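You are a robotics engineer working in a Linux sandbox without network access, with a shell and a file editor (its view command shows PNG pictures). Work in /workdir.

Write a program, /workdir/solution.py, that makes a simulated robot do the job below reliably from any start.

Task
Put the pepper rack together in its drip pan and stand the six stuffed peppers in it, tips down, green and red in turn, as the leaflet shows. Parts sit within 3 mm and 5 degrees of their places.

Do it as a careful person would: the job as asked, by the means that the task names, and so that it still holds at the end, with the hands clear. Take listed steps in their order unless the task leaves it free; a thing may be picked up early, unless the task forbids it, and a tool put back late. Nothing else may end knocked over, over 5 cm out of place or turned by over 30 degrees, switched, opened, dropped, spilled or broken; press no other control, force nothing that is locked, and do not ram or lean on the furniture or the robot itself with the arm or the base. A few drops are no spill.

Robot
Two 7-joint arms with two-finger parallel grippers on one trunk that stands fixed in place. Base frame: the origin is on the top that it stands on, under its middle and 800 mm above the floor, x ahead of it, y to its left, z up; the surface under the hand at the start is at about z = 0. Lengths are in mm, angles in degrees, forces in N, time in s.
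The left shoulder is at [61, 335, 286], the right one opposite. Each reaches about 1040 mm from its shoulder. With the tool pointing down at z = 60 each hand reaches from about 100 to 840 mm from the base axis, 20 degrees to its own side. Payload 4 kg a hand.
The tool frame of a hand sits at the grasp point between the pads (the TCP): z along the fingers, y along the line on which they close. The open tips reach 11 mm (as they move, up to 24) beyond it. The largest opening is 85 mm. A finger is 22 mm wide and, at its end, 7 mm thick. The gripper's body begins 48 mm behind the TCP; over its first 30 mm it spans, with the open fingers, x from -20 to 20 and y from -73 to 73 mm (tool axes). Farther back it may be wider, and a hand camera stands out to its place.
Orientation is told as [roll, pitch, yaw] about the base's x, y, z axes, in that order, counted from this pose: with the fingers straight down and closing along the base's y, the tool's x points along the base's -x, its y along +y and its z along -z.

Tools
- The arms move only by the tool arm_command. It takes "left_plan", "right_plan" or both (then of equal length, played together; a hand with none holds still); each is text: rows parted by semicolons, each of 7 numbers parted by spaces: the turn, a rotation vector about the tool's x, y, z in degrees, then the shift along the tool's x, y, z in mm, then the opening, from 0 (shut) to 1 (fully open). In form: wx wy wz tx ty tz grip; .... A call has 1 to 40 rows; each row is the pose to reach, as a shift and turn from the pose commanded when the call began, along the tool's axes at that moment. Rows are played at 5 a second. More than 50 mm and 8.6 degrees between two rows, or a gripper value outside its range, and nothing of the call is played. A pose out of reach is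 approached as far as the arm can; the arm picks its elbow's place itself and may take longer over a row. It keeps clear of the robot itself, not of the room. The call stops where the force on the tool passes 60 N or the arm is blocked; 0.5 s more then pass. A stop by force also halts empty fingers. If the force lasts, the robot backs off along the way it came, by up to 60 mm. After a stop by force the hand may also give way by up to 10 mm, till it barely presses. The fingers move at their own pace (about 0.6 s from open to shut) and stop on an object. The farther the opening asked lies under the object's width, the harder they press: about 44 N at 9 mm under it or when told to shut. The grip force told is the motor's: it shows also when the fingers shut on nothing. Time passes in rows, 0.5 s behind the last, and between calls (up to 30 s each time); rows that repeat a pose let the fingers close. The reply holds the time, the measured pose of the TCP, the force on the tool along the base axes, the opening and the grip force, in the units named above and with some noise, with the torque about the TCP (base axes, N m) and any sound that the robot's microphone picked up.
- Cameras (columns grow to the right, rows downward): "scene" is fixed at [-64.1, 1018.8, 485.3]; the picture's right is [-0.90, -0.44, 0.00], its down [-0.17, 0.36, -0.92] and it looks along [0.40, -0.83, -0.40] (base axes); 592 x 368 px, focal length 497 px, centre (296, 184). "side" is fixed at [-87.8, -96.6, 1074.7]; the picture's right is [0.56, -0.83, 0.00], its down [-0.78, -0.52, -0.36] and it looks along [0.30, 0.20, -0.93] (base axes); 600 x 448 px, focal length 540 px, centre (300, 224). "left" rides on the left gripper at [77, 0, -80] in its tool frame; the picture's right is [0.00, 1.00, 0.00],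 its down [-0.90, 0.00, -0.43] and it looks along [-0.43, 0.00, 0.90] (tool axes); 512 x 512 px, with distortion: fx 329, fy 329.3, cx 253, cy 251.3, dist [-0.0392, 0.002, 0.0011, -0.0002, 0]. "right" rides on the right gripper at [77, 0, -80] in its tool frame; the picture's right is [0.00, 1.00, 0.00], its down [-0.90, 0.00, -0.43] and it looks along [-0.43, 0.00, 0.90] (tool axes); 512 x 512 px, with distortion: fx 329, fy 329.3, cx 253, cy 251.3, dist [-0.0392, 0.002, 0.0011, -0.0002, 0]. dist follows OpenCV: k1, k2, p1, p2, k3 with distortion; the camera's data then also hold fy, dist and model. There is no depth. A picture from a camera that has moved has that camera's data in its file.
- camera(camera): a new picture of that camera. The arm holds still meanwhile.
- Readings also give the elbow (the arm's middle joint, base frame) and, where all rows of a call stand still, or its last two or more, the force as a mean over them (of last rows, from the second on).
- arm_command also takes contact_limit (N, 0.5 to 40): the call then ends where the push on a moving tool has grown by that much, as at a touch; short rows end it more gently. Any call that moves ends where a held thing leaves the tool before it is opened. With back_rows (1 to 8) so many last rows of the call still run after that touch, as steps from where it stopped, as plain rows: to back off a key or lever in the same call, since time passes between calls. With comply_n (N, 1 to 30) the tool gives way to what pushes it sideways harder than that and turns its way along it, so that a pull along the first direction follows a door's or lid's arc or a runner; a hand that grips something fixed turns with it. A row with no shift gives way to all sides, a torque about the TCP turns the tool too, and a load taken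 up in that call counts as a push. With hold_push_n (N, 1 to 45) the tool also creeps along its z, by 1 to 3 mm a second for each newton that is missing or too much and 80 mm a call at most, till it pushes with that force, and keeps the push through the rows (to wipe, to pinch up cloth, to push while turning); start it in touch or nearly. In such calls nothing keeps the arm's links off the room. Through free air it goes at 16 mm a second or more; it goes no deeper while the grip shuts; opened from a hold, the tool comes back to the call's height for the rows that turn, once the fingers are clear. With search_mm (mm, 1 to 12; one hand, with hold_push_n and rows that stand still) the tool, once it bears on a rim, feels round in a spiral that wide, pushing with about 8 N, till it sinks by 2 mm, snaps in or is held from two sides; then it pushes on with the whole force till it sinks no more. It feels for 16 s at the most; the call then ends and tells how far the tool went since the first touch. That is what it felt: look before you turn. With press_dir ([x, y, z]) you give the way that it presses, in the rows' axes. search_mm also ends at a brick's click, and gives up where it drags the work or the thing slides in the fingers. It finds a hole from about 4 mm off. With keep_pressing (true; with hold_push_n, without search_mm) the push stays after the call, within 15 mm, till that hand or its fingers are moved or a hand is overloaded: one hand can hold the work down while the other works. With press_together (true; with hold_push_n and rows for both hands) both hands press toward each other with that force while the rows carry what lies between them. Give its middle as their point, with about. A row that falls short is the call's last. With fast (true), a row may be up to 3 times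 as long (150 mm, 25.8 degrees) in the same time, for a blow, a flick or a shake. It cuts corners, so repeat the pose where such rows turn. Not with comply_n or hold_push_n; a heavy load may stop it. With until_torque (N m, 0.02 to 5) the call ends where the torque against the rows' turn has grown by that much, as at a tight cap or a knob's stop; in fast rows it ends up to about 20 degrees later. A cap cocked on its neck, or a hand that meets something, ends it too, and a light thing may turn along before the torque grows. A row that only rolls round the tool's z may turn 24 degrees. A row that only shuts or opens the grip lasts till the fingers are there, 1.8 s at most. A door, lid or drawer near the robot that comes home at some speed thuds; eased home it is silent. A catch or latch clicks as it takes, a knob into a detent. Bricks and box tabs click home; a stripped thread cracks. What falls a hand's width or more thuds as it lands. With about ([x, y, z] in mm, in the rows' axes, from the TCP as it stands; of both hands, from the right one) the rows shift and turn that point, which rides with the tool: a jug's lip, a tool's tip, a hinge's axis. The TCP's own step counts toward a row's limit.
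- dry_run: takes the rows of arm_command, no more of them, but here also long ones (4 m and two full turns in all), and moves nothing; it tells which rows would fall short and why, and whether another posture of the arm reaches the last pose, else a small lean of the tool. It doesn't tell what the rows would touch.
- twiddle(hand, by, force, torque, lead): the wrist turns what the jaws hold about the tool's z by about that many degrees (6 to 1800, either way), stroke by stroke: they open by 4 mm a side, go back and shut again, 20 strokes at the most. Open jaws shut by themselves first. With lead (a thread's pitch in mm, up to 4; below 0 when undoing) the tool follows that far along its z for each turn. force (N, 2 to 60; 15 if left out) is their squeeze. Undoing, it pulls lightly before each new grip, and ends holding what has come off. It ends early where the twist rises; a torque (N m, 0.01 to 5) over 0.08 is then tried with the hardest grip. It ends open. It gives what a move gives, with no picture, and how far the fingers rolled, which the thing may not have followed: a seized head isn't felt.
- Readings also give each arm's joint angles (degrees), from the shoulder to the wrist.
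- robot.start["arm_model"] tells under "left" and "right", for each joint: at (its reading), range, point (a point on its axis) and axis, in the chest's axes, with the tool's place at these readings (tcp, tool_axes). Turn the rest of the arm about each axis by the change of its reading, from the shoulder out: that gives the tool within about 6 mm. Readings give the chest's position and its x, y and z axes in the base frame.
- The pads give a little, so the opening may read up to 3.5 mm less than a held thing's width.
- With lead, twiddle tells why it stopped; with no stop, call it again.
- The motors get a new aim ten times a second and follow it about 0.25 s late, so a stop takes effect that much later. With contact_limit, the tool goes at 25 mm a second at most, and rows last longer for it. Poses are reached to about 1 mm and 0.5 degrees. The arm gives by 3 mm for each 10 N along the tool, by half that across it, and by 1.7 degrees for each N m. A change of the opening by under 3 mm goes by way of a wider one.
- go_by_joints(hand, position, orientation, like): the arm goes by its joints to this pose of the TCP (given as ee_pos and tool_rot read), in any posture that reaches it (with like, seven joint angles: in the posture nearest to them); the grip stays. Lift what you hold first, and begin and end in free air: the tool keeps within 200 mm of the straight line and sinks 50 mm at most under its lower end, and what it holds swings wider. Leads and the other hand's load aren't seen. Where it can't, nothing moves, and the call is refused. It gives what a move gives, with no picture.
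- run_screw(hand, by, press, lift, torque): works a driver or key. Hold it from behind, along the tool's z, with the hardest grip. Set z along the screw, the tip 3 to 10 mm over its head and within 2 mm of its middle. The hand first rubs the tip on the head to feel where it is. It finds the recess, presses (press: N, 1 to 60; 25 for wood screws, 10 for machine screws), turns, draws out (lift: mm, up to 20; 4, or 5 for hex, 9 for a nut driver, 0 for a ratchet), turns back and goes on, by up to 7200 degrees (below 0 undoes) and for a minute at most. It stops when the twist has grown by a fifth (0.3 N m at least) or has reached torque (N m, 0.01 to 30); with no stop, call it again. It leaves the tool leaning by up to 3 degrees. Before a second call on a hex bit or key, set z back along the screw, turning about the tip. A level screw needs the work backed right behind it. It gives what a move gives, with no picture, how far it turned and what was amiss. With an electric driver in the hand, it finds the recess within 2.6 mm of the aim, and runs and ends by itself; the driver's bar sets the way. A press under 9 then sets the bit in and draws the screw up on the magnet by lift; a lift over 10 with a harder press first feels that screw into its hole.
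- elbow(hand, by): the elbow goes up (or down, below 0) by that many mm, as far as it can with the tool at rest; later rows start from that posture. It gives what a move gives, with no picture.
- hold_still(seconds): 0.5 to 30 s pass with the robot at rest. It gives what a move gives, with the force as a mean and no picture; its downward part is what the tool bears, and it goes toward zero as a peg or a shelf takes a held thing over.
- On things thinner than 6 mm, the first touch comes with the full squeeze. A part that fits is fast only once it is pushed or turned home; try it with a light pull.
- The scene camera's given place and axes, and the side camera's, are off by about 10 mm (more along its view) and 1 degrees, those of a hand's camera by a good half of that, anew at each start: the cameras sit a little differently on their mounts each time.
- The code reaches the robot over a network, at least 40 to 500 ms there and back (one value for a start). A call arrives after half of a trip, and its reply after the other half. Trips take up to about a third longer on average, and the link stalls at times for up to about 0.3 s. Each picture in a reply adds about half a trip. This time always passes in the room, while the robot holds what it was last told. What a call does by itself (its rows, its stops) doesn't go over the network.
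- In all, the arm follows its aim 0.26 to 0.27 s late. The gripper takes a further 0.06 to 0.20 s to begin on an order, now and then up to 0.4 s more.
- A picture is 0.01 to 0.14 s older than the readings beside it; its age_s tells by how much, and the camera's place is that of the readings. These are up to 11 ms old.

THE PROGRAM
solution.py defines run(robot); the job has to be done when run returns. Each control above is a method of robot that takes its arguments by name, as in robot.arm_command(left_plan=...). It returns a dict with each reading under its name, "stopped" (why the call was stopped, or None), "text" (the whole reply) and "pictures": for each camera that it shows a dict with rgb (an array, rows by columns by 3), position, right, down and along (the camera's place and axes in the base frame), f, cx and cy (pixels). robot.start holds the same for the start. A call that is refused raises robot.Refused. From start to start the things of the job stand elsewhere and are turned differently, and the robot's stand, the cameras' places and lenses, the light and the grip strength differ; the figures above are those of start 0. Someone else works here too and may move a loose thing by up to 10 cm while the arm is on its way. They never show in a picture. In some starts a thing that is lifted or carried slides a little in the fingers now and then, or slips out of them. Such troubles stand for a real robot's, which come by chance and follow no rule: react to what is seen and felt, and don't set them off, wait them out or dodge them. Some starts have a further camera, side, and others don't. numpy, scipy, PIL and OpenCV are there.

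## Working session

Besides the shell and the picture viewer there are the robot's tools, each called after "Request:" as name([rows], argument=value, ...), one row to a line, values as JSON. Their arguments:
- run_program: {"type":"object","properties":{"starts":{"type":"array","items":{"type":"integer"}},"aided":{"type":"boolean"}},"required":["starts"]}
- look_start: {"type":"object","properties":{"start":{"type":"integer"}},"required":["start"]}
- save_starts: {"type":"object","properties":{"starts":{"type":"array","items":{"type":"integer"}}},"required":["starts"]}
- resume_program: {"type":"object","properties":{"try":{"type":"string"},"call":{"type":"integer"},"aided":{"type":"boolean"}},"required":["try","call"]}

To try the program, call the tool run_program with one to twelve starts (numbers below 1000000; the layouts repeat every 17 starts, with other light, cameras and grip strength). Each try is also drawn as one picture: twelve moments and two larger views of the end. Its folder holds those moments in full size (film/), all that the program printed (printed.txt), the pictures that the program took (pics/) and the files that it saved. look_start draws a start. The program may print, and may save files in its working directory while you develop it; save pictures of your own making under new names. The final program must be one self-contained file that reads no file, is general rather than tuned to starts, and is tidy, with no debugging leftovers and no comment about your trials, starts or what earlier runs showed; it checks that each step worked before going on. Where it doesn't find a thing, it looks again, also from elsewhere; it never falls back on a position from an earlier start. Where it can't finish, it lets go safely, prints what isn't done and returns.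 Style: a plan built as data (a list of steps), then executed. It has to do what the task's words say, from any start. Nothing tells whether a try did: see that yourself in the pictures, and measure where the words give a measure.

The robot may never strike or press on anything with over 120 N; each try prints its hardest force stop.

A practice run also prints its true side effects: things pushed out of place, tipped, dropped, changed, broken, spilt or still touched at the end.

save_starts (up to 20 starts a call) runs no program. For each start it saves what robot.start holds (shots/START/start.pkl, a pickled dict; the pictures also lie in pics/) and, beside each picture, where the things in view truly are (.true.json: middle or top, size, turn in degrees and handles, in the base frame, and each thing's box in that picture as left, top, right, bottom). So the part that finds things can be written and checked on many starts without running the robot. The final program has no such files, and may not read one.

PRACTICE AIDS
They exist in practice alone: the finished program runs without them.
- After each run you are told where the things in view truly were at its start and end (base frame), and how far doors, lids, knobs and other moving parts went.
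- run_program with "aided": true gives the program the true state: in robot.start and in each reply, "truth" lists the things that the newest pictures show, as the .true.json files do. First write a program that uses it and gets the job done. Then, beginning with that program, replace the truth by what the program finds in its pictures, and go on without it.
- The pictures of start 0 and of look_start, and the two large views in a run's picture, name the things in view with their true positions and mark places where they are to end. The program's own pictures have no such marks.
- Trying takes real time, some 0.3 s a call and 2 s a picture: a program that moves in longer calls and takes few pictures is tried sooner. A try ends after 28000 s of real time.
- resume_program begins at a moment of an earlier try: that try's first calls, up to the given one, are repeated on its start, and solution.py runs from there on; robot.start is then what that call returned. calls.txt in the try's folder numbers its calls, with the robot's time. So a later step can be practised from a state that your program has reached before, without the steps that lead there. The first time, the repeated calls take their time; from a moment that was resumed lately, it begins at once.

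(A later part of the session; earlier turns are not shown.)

```bash
cd /workdir && cat src/30_vision.py
```

```text
# ---------------------------------------------------------------------------------------------
# Pictures
# ---------------------------------------------------------------------------------------------

CAMERA_TILT = 25.45
CAMERA_MOUNT = shift(77, 0, -80) @ turn(-CAMERA_TILT * Y) @ turn(90 * Z)
WOOD_COLOUR = np.array([170.0, 116.0, 82.0])


def hand_solids(opening):
    """Convex solids in the tool frame that enclose the fingers and the front of the gripper."""
    half, tip = opening / 2, finger_reach(opening)
    solids = [grid((-35, 35), (-40, 40), (-75, -66))]
    for side in (-1, 1):
        solids.append(grid((-12, 12), (side * (half - 0.7), side * (half + 9)), (tip + 1.5, tip - 40)))
        solids.append(grid((-12, 12), (side * half, side * (half + 14)), (tip - 7, tip - 40)))
        solids.append(np.r_[grid((-20, 20), (side * (half - 4), side * (half + 24)), [tip - 36]),
                            grid((-20, 20), (side * 5, side * 75), [-70])])
    return solids


class Picture:
    """A hand camera's picture, without its distortion and balanced on the colour of the table."""

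    def __init__(self, data, arm):
        self.arm, self.tool = arm, arm.pose
        self.focal = np.array([data["f"], data.get("fy", data["f"])], float)
        self.centre = np.array([data["cx"], data["cy"]], float)
        lens = np.array([[self.focal[0], 0, self.centre[0]], [0, self.focal[1], self.centre[1]], [0, 0, 1]])
        raw = np.asarray(data["rgb"], np.float32)
        self.size = raw.shape[1::-1]
        maps = cv2.initUndistortRectifyMap(lens, np.array(data.get("dist", [0] * 5), float), None, lens,
                                           self.size, cv2.CV_32FC1)
        self.rgb = cv2.remap(raw, *maps, cv2.INTER_CUBIC, borderMode=cv2.BORDER_REPLICATE) * self._gains(raw)
        self.fingers = [carry(each.pose, solid) for each in (arm, arm.other) for solid in hand_solids(each.width)]
        self.links = np.r_[arm.balls()[:12], arm.other.balls()]

    @staticmethod
    def _gains(raw):
        red, green, blue = np.moveaxis(raw[::4, ::4], 2, 0)
        share = (green - blue) / np.maximum(red - blue, 1)
        wood = (red > 1.45 * blue) & (red > 45) & (share > 0.2) & (share < 0.6)
        if wood.mean() < 0.03:
            return np.ones(3, np.float32)
        return (WOOD_COLOUR / np.median(raw[::4, ::4][wood], axis=0)).astype(np.float32)

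    @property
    def camera(self):
        return self.tool @ self.arm.mount

    def project(self, points, camera=None):
        camera = self.camera if camera is None else camera
        local = (points - camera[:3, 3]) @ camera[:3, :3]
        return local[..., :2] / np.maximum(local[..., 2:], 5.0) * self.focal + self.centre

    def free_view(self, hidden_by=()):
        """The mask of the pixels that neither the robot nor any of some convex solids covers."""
        mask = np.zeros(self.size[::-1], np.uint8)
        mask[4:-4, 4:-4] = 1
        camera = self.camera
        for solid in self.fingers + list(hidden_by):
            if hull := hull_of(self, camera, solid):
                cv2.fillConvexPoly(mask, hull[1].round().astype(np.int32), 0)
        for ball in self.links[self.links[:, 3] >= 20]:
            rim = ball[:3] + ring(ball[3], 0, 12) @ camera[:3, :3].T
            if (ball[:3] - camera[:3, 3]) @ camera[:3, 2] > ball[3]:
                cv2.fillConvexPoly(mask, self.project(rim).astype(np.int32), 0)
        return cv2.erode(mask, np.ones((3, 3), np.uint8))

    def sample(self, image, pixels):
        pixels = pixels.astype(np.float32)
        return cv2.remap(image, pixels[..., 0], pixels[..., 1], cv2.INTER_LINEAR)

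    def find_edges(self, pixels, normals, reach, contrast):
        """Along each normal: the offset of the most telling edge within reach, and its strength."""
        steps = np.arange(-reach - 2.5, reach + 2.51, 0.5)
        profiles = self.sample(self.rgb, pixels[:, None] + steps[None, :, None] * normals[:, None])
        slopes = 2 * gaussian_filter1d(profiles, 1.5, axis=1, order=1)
        strength = np.linalg.norm(slopes, axis=2) / 3 ** 0.5 if contrast is None else slopes @ contrast
        before, here, after = strength[:, 3:-5], strength[:, 4:-4], strength[:, 5:-3]
        steps = steps[4:-4]
        peaks = np.where((here >= before) & (here > after), here * np.exp(-0.5 * (steps / reach) ** 2), 0)
        best = (np.arange(len(pixels)), peaks.argmax(axis=1))
        bend = np.minimum(before[best] - 2 * here[best] + after[best], -1e-6)
        offsets = steps[best[1]] + 0.5 * np.clip((before[best] - after[best]) / (2 * bend), -1, 1)
        return offsets, np.where(peaks[best] > 0, here[best], 0)


# ---------------------------------------------------------------------------------------------
# Fitting a shape's outline to the edges in pictures
# ---------------------------------------------------------------------------------------------

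EDGE_FLOOR = 2.0


@dataclass
class Shape:
    """What shows of a thing: convex solids and flat faces (each a cloud of corners), and holes (two mouths each).

    The contrast tells how the colour changes outwards across an edge, if that is known. Shown picks
    the trustworthy points of the outline for an eye at some place.
    """
    solids: list
    faces: list = field(default_factory=list)
    holes: list = field(default_factory=list)
    contrast: object = None
    shown: object = None

    def outline(self, picture, camera):
        """Points of the outline seen from a camera (posed in the shape's frame), and their outward normals."""
        def hulls_of(clouds):
            return [hull for cloud in clouds if (hull := hull_of(picture, camera, cloud))]

        points, normals = [np.zeros((0, 3))], [np.zeros((0, 2))]
        solids = hulls_of(self.solids)
        for corners, pixels in solids + hulls_of(self.faces):
            spots, places, outward = walk_round(corners, pixels)
            keep = ~covered(places, [other for _, other in solids if other is not pixels])
            points.append(spots[keep])
            normals.append(outward[keep])
        for mouths in (hulls_of(hole) for hole in self.holes if unit(camera[:3, 3] - hole[0][0])[2] > 0.25):
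            if len(mouths) == 2:
                spots, places, outward = walk_round(*mouths[0])
                keep = covered(places, [mouths[1][1]], 0.6)
                points.append(spots[keep])
                normals.append(-outward[keep])
        points, normals = np.concatenate(points), np.concatenate(normals)
        keep = slice(None) if self.shown is None else self.shown(points, camera[:3, 3])
        return points[keep], normals[keep]


def hull_of(picture, camera, corners):
    """The corners (with their depths) round the part of a cloud that is near the picture, and their pixels."""
    pixels, depths = picture.project(corners, camera), (corners - camera[:3, 3]) @ camera[:3, 2]
    near = np.flatnonzero((depths > 15) & (np.abs(pixels - picture.centre).max(axis=1) < 2 * max(picture.size)))
    if len(near) < 3:
        return None
    order = near[cv2.convexHull(pixels[near].astype(np.float32), returnPoints=False).ravel()]
    return (np.c_[corners[order], depths[order]], pixels[order]) if len(order) > 2 else None


def walk_round(corners, pixels, spacing=4.0):
    """Evenly spaced points round a projected polygon: in space, in the picture, and their normals."""
    sides = np.roll(pixels, -1, axis=0) - pixels
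    lengths = np.linalg.norm(sides, axis=1)
    ends = np.cumsum(lengths)
    marks = np.arange(spacing / 2, ends[-1], spacing)
    index = np.searchsorted(ends, marks)
    share = (1 - (ends[index] - marks) / lengths[index])[:, None]
    first, second = corners[index], np.roll(corners, -1, axis=0)[index]
    in_space = share * first[:, 3:] / (share * first[:, 3:] + (1 - share) * second[:, 3:])
    return ((first + in_space * (second - first))[:, :3], pixels[index] + share * sides[index],
            unit(sides[index][:, ::-1] * [1, -1]))


def covered(places, polygons, margin=1.0):
    """Which picture points lie in any of some convex polygons, or within a margin of one."""
    inside = np.zeros(len(places), bool)
    for polygon in polygons:
        outward = unit((np.roll(polygon, -1, axis=0) - polygon)[:, ::-1] * [1, -1])
        inside |= (places @ outward.T - (polygon * outward).sum(axis=1)).max(axis=1) < margin
    return inside


class Match:
    """The edges found in one picture near a posed shape's outline."""

    def __init__(self, picture, shape, pose, reach, mask):
        camera = inverse(pose) @ picture.camera
        points, normals = shape.outline(picture, camera)
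        pixels = picture.project(points, camera)
        column, row = np.clip(pixels, 0, np.array(picture.size) - 1).astype(int).T
        seen = mask[row, column] > 0
        self.picture, self.count = picture, int(seen.sum())
        points, normals, pixels = points[seen], normals[seen], pixels[seen]
        offsets, strength = np.zeros((2, 0))
        if self.count:
            offsets, strength = picture.find_edges(pixels, normals, reach, shape.contrast)
        found = strength > EDGE_FLOOR
        self.points, self.normals = points[found], normals[found]
        self.edges = (pixels + offsets[:, None] * normals)[found]
        self.weights = np.sqrt(np.minimum(strength[found] / (4 * EDGE_FLOOR), 1))

    def gaps(self, pose, camera=None):
        pixels = self.picture.project(carry(pose, self.points), camera)
        return ((pixels - self.edges) * self.normals).sum(axis=1)

    def agreeing(self, pose):
        ranges = np.linalg.norm(carry(pose, self.points) - self.picture.camera[:3, 3], axis=1)
        return int((np.abs(self.gaps(pose)) < np.maximum(1.0, 0.6 * self.picture.focal[0] / ranges)).sum())


@dataclass
class Fit:
    pose: np.ndarray
    agreement: float
    count: int

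    def good(self, agreement=0.6, count=25):
        return self.agreement >= agreement and self.count >= count


def merit(fit):
    return fit.agreement * fit.count / (fit.count + 10)


def best_of(fits):
    return max(fits, key=merit, default=Fit(np.eye(4), 0, 0))


def closeness(shape, pose, pictures, masks):
    """A rough measure of how near a posed shape's outline lies to strong edges."""
    matches = [Match(picture, shape, pose, 8, mask) for picture, mask in zip(pictures, masks)]
    near = sum((match.weights * np.exp(-(match.gaps(pose) / 4) ** 2)).sum() for match in matches)
    return near / (sum(match.count for match in matches) + 10)


def narrow_down(residuals, values, reach):
    """Least squares that discounts gaps far beyond the reach, and draws each value towards zero."""
    ones = np.eye(len(values))
    for scale in (0.5, 0.3, 0.2, 0.2, 0.2):
        gaps = residuals(values)
        slopes = np.array([(residuals(values + 1e-3 * one) - gaps) / 1e-3 for one in ones])
        weighted = slopes / (1 + (gaps / (0.1 + scale * reach)) ** 2)
        values = values - np.linalg.solve(weighted @ slopes.T + ones, weighted @ gaps + values)
    return values


def fit_shape(shape, guess, pictures, play, reaches=(8, 5, 3, 2), hidden_by=(), axes=np.eye(4)):
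    """Refine a pose, by the nearest edges first and by farther ones if those don't agree.

    Play is how far the pose may be off, as a twist in the axes given in the shape's frame.
    """
    play = np.array(play, float)
    free = play > 0

    def posed(values):
        change = np.zeros(6)
        change[free] = values * play[free]
        return guess @ axes @ twist(change) @ inverse(axes)

    def residuals(values):
        pose = posed(values)
        return np.concatenate([match.gaps(pose) * match.weights for match in matches])

    fits, masks = [], [picture.free_view(hidden_by) for picture in pictures]
    for first in sorted({len(reaches) - 2, (len(reaches) - 2) // 2, 0}, reverse=True):
        values = np.zeros(free.sum())
        for reach in reaches[first:]:
            matches = [Match(picture, shape, posed(values), reach, mask) for picture, mask in zip(pictures, masks)]
            values = narrow_down(residuals, values, reach)
        pose, count = posed(values), sum(match.count for match in matches)
        fits.append(Fit(pose, sum(match.agreeing(pose) for match in matches) / max(count, 1), count))
        if fits[-1].good(0.9):
            break
    return best_of(fits)
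```

```bash
cd /workdir && cat src/40_arm.py src/50_parts.py
```

```text
# ---------------------------------------------------------------------------------------------
# An arm and its basic moves
# ---------------------------------------------------------------------------------------------

FULL_OPENING = 85.0


class Arm:
    """One arm: its readings, the part in its hand (posed in the tool frame) and its commands."""

    def __init__(self, robot, name):
        self.robot, self.name, self.chain = robot, name, Chain(robot.start, name)
        self.mount, self.other = CAMERA_MOUNT, None
        self.load = self.grip = self.way_out = None
        self._read(robot.start)
        self.aim, self.opening = self.pose, min(self.width, FULL_OPENING)

    def _read(self, reply):
        axes = Rotation.from_euler("xyz", reply[f"{self.name}_tool_rot"], degrees=True).as_matrix()
        self.pose = pose_of(axes, reply[f"{self.name}_ee_pos"]) @ TOOL_DOWN
        self.joints = np.array(reply[f"{self.name}_joint angles"], float)
        self.width = float(reply[f"{self.name}_width"])

    def _call(self, command, target, **arguments):
        """Send a command and take in its reply. Tells whether the command was cut short.

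        Rows count from the commanded pose, which is not told. Short moves land closest to it, so
        their readings do the most to keep the aim true.
        """
        try:
            reply = command(**arguments)
        except self.robot.Refused as refusal:
            raise Trouble(f"the {self.name} arm refused a move: {refusal}") from refusal
        self._read(reply)
        self.other._read(reply)
        short = any("out of reach" in key for key in reply)
        trust = 1 if short or reply["stopped"] else 0.6 if 3 < distance(target, self.aim) < 40 else 0.15
        self.aim = between(target, self.pose, trust)
        for arm in (self, self.other):
            if arm.load and arm.width < arm.opening + 1.5:
                lost, arm.load = arm.load, None
                raise Trouble(f"the {lost.kind.name} slipped out of the {arm.name} hand")
        if short:
            raise Trouble(f"the {self.name} arm fell short of its aim")
        return bool(reply["stopped"])

    def _rows(self, poses, step):
        """Rows of at most a step each along some poses: as many as one call takes, and the poses left over."""
        marks = np.array([np.zeros(6)] + [untwist(inverse(self.aim) @ pose) for pose in poses])
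        count = 1 + max(1, np.argmax(np.r_[np.linalg.norm(marks[1:, :3], axis=1) > 170, True]))
        changes = np.diff(marks[:count], axis=0)
        lengths = np.maximum(np.linalg.norm(changes[:, :3], axis=1) / 8, np.linalg.norm(changes[:, 3:], axis=1) / step)
        ends = np.r_[0, np.cumsum(lengths + 1e-6)]
        stops = np.linspace(0, ends[-1], int(np.ceil(ends[-1])) + 1)[1:39]
        rows = np.transpose([np.interp(stops, ends, column) for column in marks[:count].T])
        return rows, poses[int((ends[1:] < stops[-1] + 1e-9).sum()):]

    def _play(self, rows, **options):
        plan = "; ".join(" ".join(f"{value:.3f}" for value in (*row, self.opening / FULL_OPENING)) for row in rows)
        return self._call(self.robot.arm_command, self.aim @ twist(rows[-1]), **{f"{self.name}_plan": plan}, **options)

    def move(self, *poses, step=40.0):
        """Go through free air, in straight lines from pose to pose."""
        while len(poses):
            rows, poses = self._rows(poses, step)
            if self._play(rows if len(poses) else np.r_[rows, rows[-1:], rows[-1:]]):
                raise Trouble(f"the {self.name} arm was stopped on its way")

    def come_down(self, goal, height):
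        """Go to some height over a goal by two short moves, which set the aim true."""
        for extra in (7, 0):
            self.move(raised(goal, height + extra))

    def feel(self, *poses, force, step=4.0):
        """Go slowly through some poses, up to a touch of the given force. Tells whether there was one."""
        while len(poses):
            rows, poses = self._rows(poses, step)
            if self._play(rows, contact_limit=force):
                return True
        return False

    def work_in(self, goal, figure, push):
        """While a part bears on a rim above its goal, press it down lightly and slide it along ever wider figures."""
        for size in (1, 1.5, 2):
            if self.pose[2, 3] > goal[2, 3] + 2.5:
                shifts = ((goal - self.aim)[:3, 3] + np.r_[size * figure, np.zeros((3, 3))]) * (X + Y) @ self.aim[:3, :3]
                self._play(np.c_[0 * shifts, shifts], hold_push_n=push, press_dir=(-self.aim[2, :3]).tolist())
                self.aim = raised(self.aim, self.pose[2, 3] - self.aim[2, 3])
                note("worked in", size, (self.pose - goal)[:3, 3])

    def centre_load(self, goal):
        """Nudge the part in the hand sideways till it is over a goal."""
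        for _ in range(3):
            error = (goal - self.carried().pose)[:3, 3] * (X + Y)
            if np.linalg.norm(error) > 0.8:
                self.move(shift(0.8 * error) @ self.aim)

    def back_out(self):
        """Return to free air from close work."""
        if self.way_out:
            self.move(*self.way_out, step=15.0)
        self.way_out = None

    def swing(self, posture):
        """Go by the joints to a posture."""
        target = self.chain.forward(posture[None])[0][0]
        angles = Rotation.from_matrix((target @ TOOL_DOWN)[:3, :3]).as_euler("xyz", degrees=True)
        if self._call(self.robot.go_by_joints, target, hand=self.name, position=target[:3, 3].tolist(),
                      orientation=angles.tolist(), like=posture.tolist()):
            raise Trouble(f"the {self.name} arm was stopped on its way")
        self._call(self.robot.hold_still, self.aim, seconds=0.5)

    def set_fingers(self, opening):
        if abs(opening - self.opening) > 0.5:
            self.opening = opening
            self._play(np.zeros((2, 6)))

    def let_go(self):
        self.load = None
        self.set_fingers(self.grip.opening)

    def look(self):
        return Picture(self.robot.camera(camera=self.name)["pictures"][self.name], self)

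    def balls(self, posture=None):
        """Balls for the links and the hand, as the arm stands or in another posture."""
        tools, points, _ = self.chain.forward((self.joints if posture is None else posture)[None])
        return np.r_[self.chain.link_balls(points)[0], moved_balls(tools[0], hand_balls(self.width))]

    def carried(self):
        """The part in the hand, posed in the base frame."""
        return replace(self.load, pose=self.pose @ self.load.pose)


# ---------------------------------------------------------------------------------------------
# Choosing postures and routes
# ---------------------------------------------------------------------------------------------

SWIVELS = (-50, -25, 0, 25)
TRAVEL_MARGIN = 18.0
TABLE_TOP = block((-500, 1500), (-1500, 1500), (-100, 0))
MAST = block((-150, 85), (-50, 50), (0, 125)), block((-150, 30), (-40, 40), (0, 900))
BEHIND_AND_BESIDE = block((-400, -120), (-1500, 1500), (0, 900)), block((-400, 1500), (-1200, -800), (0, 900))


class Planner:
    """Rates the courses that an arm might take among the room's furniture and the things on the table.

    A course is a list of tool poses: the arm travels to the first and goes on in straight lines.
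    An arm that is alone has only the other arm's foot to keep clear of.
    """

    def __init__(self, arm, furniture, things, grip=None, load=None, alone=False):
        self.arm, self.chain = arm, arm.chain
        self.furniture, self.things = [*MAST, *BEHIND_AND_BESIDE, *furniture], [TABLE_TOP, *things]
        self.hand = np.r_[hand_balls(grip.opening + 4), hand_balls(grip.width)] if grip else hand_balls(arm.width)
        load = load or arm.load
        self.load = moved_balls(load.pose, load.kind.balls) if load else np.zeros((0, 4))
        self.others = arm.other.balls()[:6 if alone else None] * [1, 1, 1, 1.25]

    def gaps(self, postures, with_load):
        """For each posture: the room left towards furniture and robot, and towards table and things."""
        tools, points, _ = self.chain.forward(postures)
        links, hand = self.chain.link_balls(points), moved_balls(tools, np.r_[self.hand, self.load])
        moving = np.concatenate([links[:, 7:], hand], axis=1)
        wide = [box.gap(moving) - 8 for box in self.furniture]
        wide += [gap_between(moving, self.others), gap_between(hand, links[:, :10]) - 12]
        bare = moving if with_load else moving[:, :moving.shape[1] - len(self.load)]
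        return np.min(wide, axis=0), np.min([box.gap(bare) for box in self.things], axis=0)

    def hand_room(self, tools):
        """For each tool pose: the room between the bare hand and whatever is on the table."""
        hand = moved_balls(tools, self.hand)
        return np.min([box.gap(hand) for box in self.things], axis=0)

    def _costs(self, postures, courses):
        """The cost of going along each course from a posture at its start: infinite where it can't be done."""
        worst = np.full((3, len(postures)), np.inf)
        for index in range(courses.shape[1]):
            postures, reached = self.chain.follow(postures, courses[:, index], 5 if index else 1)
            play = np.where(reached, self.chain.play(postures), -1)
            worst = np.minimum(worst, [play, *self.gaps(postures, False)])
        play, wide, close = worst
        costs = np.maximum(14 - play, 0) / 2 + np.maximum(40 - wide, 0) / 8 + np.maximum(4 - close, 0) / 2
        return np.where((play > 3) & (wide > 0) & (close > 0.3), costs, np.inf)

    def rate(self, courses):
        """For each course: its cost, in about the seconds that it takes, and the best posture to start it in."""
        courses = np.repeat(np.array(courses), len(SWIVELS), axis=0)
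        swivels = np.resize(SWIVELS, len(courses))
        postures, reached = self.chain.solve(courses[:, 0], swivels)
        costs = np.abs(postures - self.arm.joints).max(axis=1) / 40 + np.abs(swivels + 10) / 40
        usable = reached & (self.chain.play(postures) > 3)
        costs[~usable] = np.inf
        if usable.any():
            costs[usable] += self._costs(postures[usable], courses[usable])
        best = costs.reshape(-1, len(SWIVELS)).argmin(axis=1) + np.arange(0, len(costs), len(SWIVELS))
        return costs[best], postures[best]

    def _clear(self, path):
        gaps = np.min(self.gaps(path, True), axis=0) - TRAVEL_MARGIN
        left, ahead = (np.cumsum(np.r_[0, np.abs(np.diff(way, axis=0)).max(axis=1)]) for way in (path, path[::-1]))
        allowed = np.minimum(np.minimum(gaps[0] + left / 2, gaps[-1] + ahead[::-1] / 2) - 2, 0)
        return (gaps >= allowed).all() and self.chain.play(path[1:]).min() > min(2, self.chain.play(path[0]) - 1)

    def _detours(self, posture):
        """A posture, and some near it with the tool raised, drawn back or taken towards the arm's own side."""
        tool = self.chain.forward(posture[None])[0][0]
        aside = np.sign(self.chain.points[0, 1]) * Y
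        offsets = [50 * Z, -100 * tool[:3, 2], 120 * Z, 110 * aside + 30 * Z, 110 * (aside - X) + 60 * Z, 220 * Z]
        postures, reached = self.chain.follow(np.tile(posture, (len(offsets), 1)),
                                              np.array([shift(offset) @ tool for offset in offsets]), 8)
        return [[]] + [[detour] for detour in postures[reached]]

    def _routes(self, goal):
        """Lists of postures from here to a goal, the shortest first."""
        start = self.arm.joints
        homes = [[]] + [[np.r_[0, 5, 0, 105, 0, 70, roll]] for roll in np.linspace(start[6], goal[6], 3)]
        routes = [[start, *out, *home, *back, goal]
                  for out, home, back in product(self._detours(start), homes, self._detours(goal))]
        return sorted(routes, key=lambda route: np.linalg.norm(np.diff(route, axis=0), axis=1).sum() + 5 * len(route))

    def _glides(self, tools, course, goal):
        """Whether rows along some tool poses keep clear and end in a posture about as good as the goal."""
        path = [self.arm.joints]
        for tool in tools:
            posture, reached = self.chain.follow(path[-1][None], tool, 2)
            if not reached[0]:
                return False
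            path.append(posture[0])
        got, planned = self._costs(np.array([path[-1], goal]), np.array([course, course]))
        elbows = self.chain.forward(np.array([path[-1], goal]))[1][:, 3]
        return self._clear(np.array(path)) and got < planned + 2.5 and np.linalg.norm(elbows[0] - elbows[1]) < 170

    def travel(self, courses, extra_costs=0.0):
        """Go to the start of the best course that can be reached. Returns its index."""
        costs, postures = self.rate(courses)
        costs = costs + extra_costs
        for index in np.argsort(costs)[:min(8, np.isfinite(costs).sum())]:
            for route in self._routes(postures[index]):
                stretches = [np.linspace(first, second, int(np.abs(second - first).max() / 3) + 2)[1:]
                             for first, second in zip(route, route[1:])]
                path = np.concatenate([route[:1], *stretches])
                if not self._clear(path):
                    continue
                tools = [*self.chain.forward(path[1:])[0][:-1], courses[index][0]]
                if self._glides(tools, courses[index], route[-1]):
                    self.arm.move(*tools)
                else:
                    for posture in route[1:]:
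                        self.arm.swing(posture)
                return index
        raise NoWay(f"the {self.arm.name} arm has no clear way to its goal")


def viewpoint(target, reach, yaw, slant):
    """The tool pose whose camera sees a point from some way off, looking down at a slant from the vertical."""
    tool = turn(yaw * Z) @ TOOL_DOWN @ turn((CAMERA_TILT - slant - 5) * Y)
    spot = carry(tool @ CAMERA_MOUNT @ turn(5 * X), reach * Z)
    return shift(target - spot) @ tool


# ---------------------------------------------------------------------------------------------
# The things on the table
# ---------------------------------------------------------------------------------------------

LYING = turn(90 * X)
FROM_THE_SIDE = pose_of([[0, 1, 0], [0, 0, -1], [-1, 0, 0]], (0, 0, 0))
END_TO_END = FROM_THE_SIDE @ turn(90 * Z)
EITHER_WAY = (0, 180)
DARK_ON_WOOD = np.array([1.0, 0.0, -1.0])
WHITE_ON_WOOD = np.array([0.0, -0.3, -0.5])
SHINY = np.array([0.0, 0.0, -0.5])
CREAM_ON_SKIN = np.array([0.0, -0.2, -0.1])


@dataclass(eq=False)
class Grip:
    """A way to hold a part: the finger tips reach some depth past a point on it.

    The tool may lean about the line on which the fingers close, be offset across that line, be
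    flipped about its own axis, and spin about the part's. Round a thin part the tips feel a little
    farther, for whatever it lies on.
    """
    point: tuple
    axes: np.ndarray
    width: float
    opening: float
    squeeze: float
    depths: tuple
    leans: tuple = (0,)
    offsets: tuple = (0,)
    flips: tuple = (0,)
    spins: tuple = (0,)
    farther: float = 0.0

    def tool(self, depth, lean=0, offset=0, flip=0, spin=0):
        """The tool's pose in the part's frame."""
        tilt = np.radians(abs(lean))
        beyond = (depth - 10 * np.sin(tilt)) / np.cos(tilt) - finger_reach(self.width)
        return (turn(spin * Z) @ shift(self.point) @ self.axes @ shift(offset * X) @ turn(flip * Z) @ turn(lean * Y)
                @ shift(beyond * Z))

    def choices(self):
        """The tool poses on offer, and for each a cost that grows as it gets less plain."""
        options = np.array(list(product(self.depths, self.leans, self.offsets, self.flips, self.spins)), float)
        costs = self.depths[0] - options[:, 0] + np.abs(options[:, [1, 2, 4]]).sum(axis=1) / 8
        return np.array([self.tool(*option) for option in options]), costs


@dataclass(eq=False)
class Kind:
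    """A kind of thing: its outline, the boxes that it fills, and the balls that it fills when carried.

    A part is seated by its top grip. From its side grip it can be passed to the other hand's top
    grip. Spare grips only serve to lift it out of a tight place.
    """
    name: str
    shape: Shape
    boxes: list
    balls: np.ndarray = None
    top_grip: Grip = None
    side_grip: Grip = None
    spare_grips: tuple = ()
    seat_turns: tuple = EITHER_WAY
    clearance: float = 0.0

    def grips(self):
        return [grip for grip in (self.top_grip, self.side_grip, *self.spare_grips) if grip]


@dataclass(eq=False)
class Thing:
    """A thing on the table or in a hand. One that is not sure needs a closer look."""
    kind: Kind
    pose: np.ndarray
    colour: str = ""
    sure: bool = True

    def boxes(self):
        return [box.moved(self.pose) for box in self.kind.boxes]

    def solids(self):
        return [carry(self.pose, solid) for solid in self.kind.shape.solids]

    def middle(self):
        return self.boxes()[0].pose[:3, 3]


def rounded_rectangle(length, width, radius, z):
    corners = grid((radius - length / 2, length / 2 - radius), (radius - width / 2, width / 2 - radius), [0])
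    return (corners[:, None] + ring(radius, z, 24)).reshape(-1, 3)


def turned_solid(*profile):
    return np.concatenate([ring(radius, z) for z, radius in profile])


def clear_rim(points, eye):
    """The pan's rim where it is not seen against the shadow at its foot."""
    outward = unit(points[:, :2] - np.clip(points[:, :2], (-135, -45), (135, 45)))
    return (points[:, 2] > 16) & (((eye - points)[:, :2] * outward).sum(axis=1) < 0.03 * eye[2])


PAN = Kind("pan", Shape([np.r_[rounded_rectangle(299.8, 119.8, 14.3, 17.1), rounded_rectangle(291.8, 111.8, 10.3, 1)]],
                        contrast=DARK_ON_WOOD, shown=clear_rim),
           [block((-150, 150), (-60, 60), (0, 4))]
           + [block((-150, 150), (y - 3, y + 3), (0, 18)) for y in (-57, 57)]
           + [block((x - 3, x + 3), (-60, 60), (0, 18)) for x in (-147, 147)]
           + [block((x - 7, x + 7), (-29, 29), (0, 19)) for x in (-126, 126)])
PAN_FLOOR = 4.0
SOCKET_TOP = 19.0

BOARD_TOP = 8.0
HOLDERS = [place(x, -60, BOARD_TOP, 90) for x in (-50, 50)]
RACK_BOARD = Kind("rack board", Shape([grid((-145, 145), (-110, 110), [BOARD_TOP])], contrast=WHITE_ON_WOOD),
                  [block((-145, 145), (-110, 110), (0, BOARD_TOP))]
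                  + [block((-29, 29), (-7.5, 7.5), (0, 12)).moved(holder) for holder in HOLDERS]
                  + [block((x - 5, x + 5), (27, 73), (BOARD_TOP, 26)) for x in (-72, 72)])
PEPPER_BOARD = Kind("pepper board", Shape([grid((-125, 125), (-125, 125), [BOARD_TOP])], contrast=WHITE_ON_WOOD),
                    [block((-125, 125), (-125, 125), (0, BOARD_TOP))])

LEAFLET_LEAN = turn(26.7 * Y)
LEAFLET_DEPTH = 193.0
LEAFLET = Kind("leaflet", Shape([carry(LEAFLET_LEAN, grid((0, 1), (-210, 210), (0, 297)))]),
               [block((0, 130), (-212, 212), (0, 299)).moved(LEAFLET_LEAN)])

LEG_HEIGHT = 72.0
FLAT_DEPTHS = (6, 4, 2.5, 1.5, 1, 0.3)
LEG = Kind("leg",
           Shape([grid((-23, 23), (-2, 2), (2, 56.5)),
                  np.r_[grid((-11, 11), (-2, 2), (56, 66)), grid((-7, 7), (-1, 1), [LEG_HEIGHT])]]),
           [block((-23, 23), (-2, 2), (0, 56)), block((-11, 11), (-2, 2), (56, LEG_HEIGHT))],
           np.c_[grid((-14, 14), [0], (9, 28, 47)), np.full(6, 11)],
           top_grip=Grip((0, 0, 55), TOOL_DOWN, 4, 30, 0, (12,), (0, -9, 9, -16, 16, -23, 23, -30, 30), flips=EITHER_WAY),
           side_grip=Grip((0, 0, 28), FROM_THE_SIDE, 46, 55, 30, FLAT_DEPTHS, (0, -10, -20, 10), (0, 6, -6, 12, -12, 18), farther=4),
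           spare_grips=(Grip((0, 0, 30), FROM_THE_SIDE, 46, 52, 30, FLAT_DEPTHS, (0, -20, 20), (0, -12, -22, 12, 24),
                             EITHER_WAY, (0, -12, 12), 4),
                        Grip((0, 0, 36), END_TO_END, 72, 80, 55, FLAT_DEPTHS, (0, -20, 20), (0, -6, 6), EITHER_WAY, farther=4)),
           clearance=32)
LYING_LEG = Shape([solid[solid[:, 1] > 0] for solid in LEG.shape.solids])
EDGEWISE_LEG = Shape([], [grid([23], (-2, 2), (2, 56)), grid([11], (-2, 2), (56, 66))], contrast=SHINY)
STANDING_LEG = replace(LEG.shape, shown=lambda points, eye: points[:, 2] > 14)
LEG_TOP = Shape([], [grid((side * 11, side * 23), (-2, 2), [56]) for side in (-1, 1)] + [grid((-7, 7), (-1.1, 1.1), [LEG_HEIGHT])],
                contrast=SHINY)


def plain_edges(points, eye):
    """The plate's edges, but not its open ends, nor its sides from so close that their seams mislead."""
    sides = np.abs(points[:, 1]) > 27.5
    return np.where(sides, np.linalg.norm(points - eye, axis=1) > 220, points[:, 2] > -3)


HOLES = (-90, -54, -18, 18, 54, 90)
SLOT = 126.0
PLATE_TOP = 62.0
PLATE = Kind("plate",
             Shape([grid(np.linspace(-138, 138, 15), (-28, 28), (-12, 0))],
                   holes=[[ring(13.5, z) + x * X for z in (0, -2)] for x in HOLES]
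                   + [[grid((x - 2.75, x + 2.75), (-11.75, 11.75), [z]) for z in (0, -2)] for x in (-SLOT, SLOT)],
                   shown=plain_edges),
             [block((-138, 138), (-28, 28), (-12, 0))],
             np.c_[grid(np.linspace(-128, 128, 9), (-18, 18), [-4]), np.full(18, 13)],
             top_grip=Grip((0, 0, -4), TOOL_DOWN, 56, 68, 34, (12, 9, 6, 4), (0, -12, 12, -22, 22), (0, -12, 12, -24, 24), EITHER_WAY),
             spare_grips=(Grip((0, 0, -4), TOOL_DOWN, 56, 63, 34, (6, 3, 1), (0, -25, 25), (0, -45, 45, -70, 70), EITHER_WAY),),
             clearance=55)
PLATE_FACE = Shape([], [grid(np.linspace(-138, 138, 15), (-28, 28), [0])], PLATE.shape.holes[:6], shown=plain_edges)

PEPPER_RADIUS = 16.5
PEPPER_TIP = -32.5
STUFFING = ring(10.3, 37.8)
PEPPER = Kind("pepper",
              Shape([turned_solid((PEPPER_TIP, 0.8), (-31, 2.9), (-29, 5), (-26, 6.5), (-22, 8.2), (-17, 9.8), (-11, 11.1),
                                  (1, 11.8)),
                     turned_solid((1, 16.2), (23, 16.2)),
                     turned_solid((23, 14.2), (33, 14.2), (36.3, 13.6), (37.8, 11), (40.5, 3))],
                    holes=[[STUFFING, STUFFING]]),
              [block((-16.5, 16.5), (-16.5, 16.5), (0, 22.5)), block((-14, 14), (-14, 14), (22.5, 41)),
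               block((-11, 11), (-11, 11), (PEPPER_TIP, 0))],
              np.array([(0, 0, -22, 11), (0, 0, 5, 18), (0, 0, 25, 18)], float),
              top_grip=Grip((0, 0, 33), TOOL_DOWN, 29, 47, 23, (8.5,), flips=EITHER_WAY),
              side_grip=Grip((0, 0, 7), FROM_THE_SIDE, 32.5, 55, 27, (9.5, 6), (0, -10, -18, -26, -33, 10), spins=(0, -18, 18)),
              spare_grips=(Grip((0, 0, 12), FROM_THE_SIDE, 32.5, 44, 27, (9, 6, 3), (0, -25, 25, -45, 45), (0, 6, -6),
                                EITHER_WAY, (0, -20, 20)),
                           Grip((0, 0, 4), END_TO_END, 73, 84, 67, (10, 7), flips=EITHER_WAY,
                                spins=(0, -20, 20, -35, 35, -50, 50, -62, 62))),
              seat_turns=(0, 180, -20, 20, 160, 200), clearance=80)
PEPPER_TOP = Shape([], [ring(10.55, 37.8)], contrast=CREAM_ON_SKIN)


@dataclass(eq=False)
class Seat:
    """A part's place in the rack, in the pan's frame."""
    kind: Kind
    pose: np.ndarray
    colour: str = ""


LEG_SEATS = [Seat(LEG, place(x, 0, PAN_FLOOR, 90)) for x in (-SLOT, SLOT)]
PLATE_SEAT = Seat(PLATE, shift(PLATE_TOP * Z))
PEPPER_SEATS = [Seat(PEPPER, shift(x, 0, PLATE_TOP), colour) for x, colour in zip(HOLES, ("green", "red") * 3)]
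SEATS = [*LEG_SEATS, PLATE_SEAT, *PEPPER_SEATS]


def alike(things, like):
    """Those of some things or seats that are of the same kind and colour as another."""
    return [thing for thing in things if (thing.kind, thing.colour) == (like.kind, like.colour)]
```

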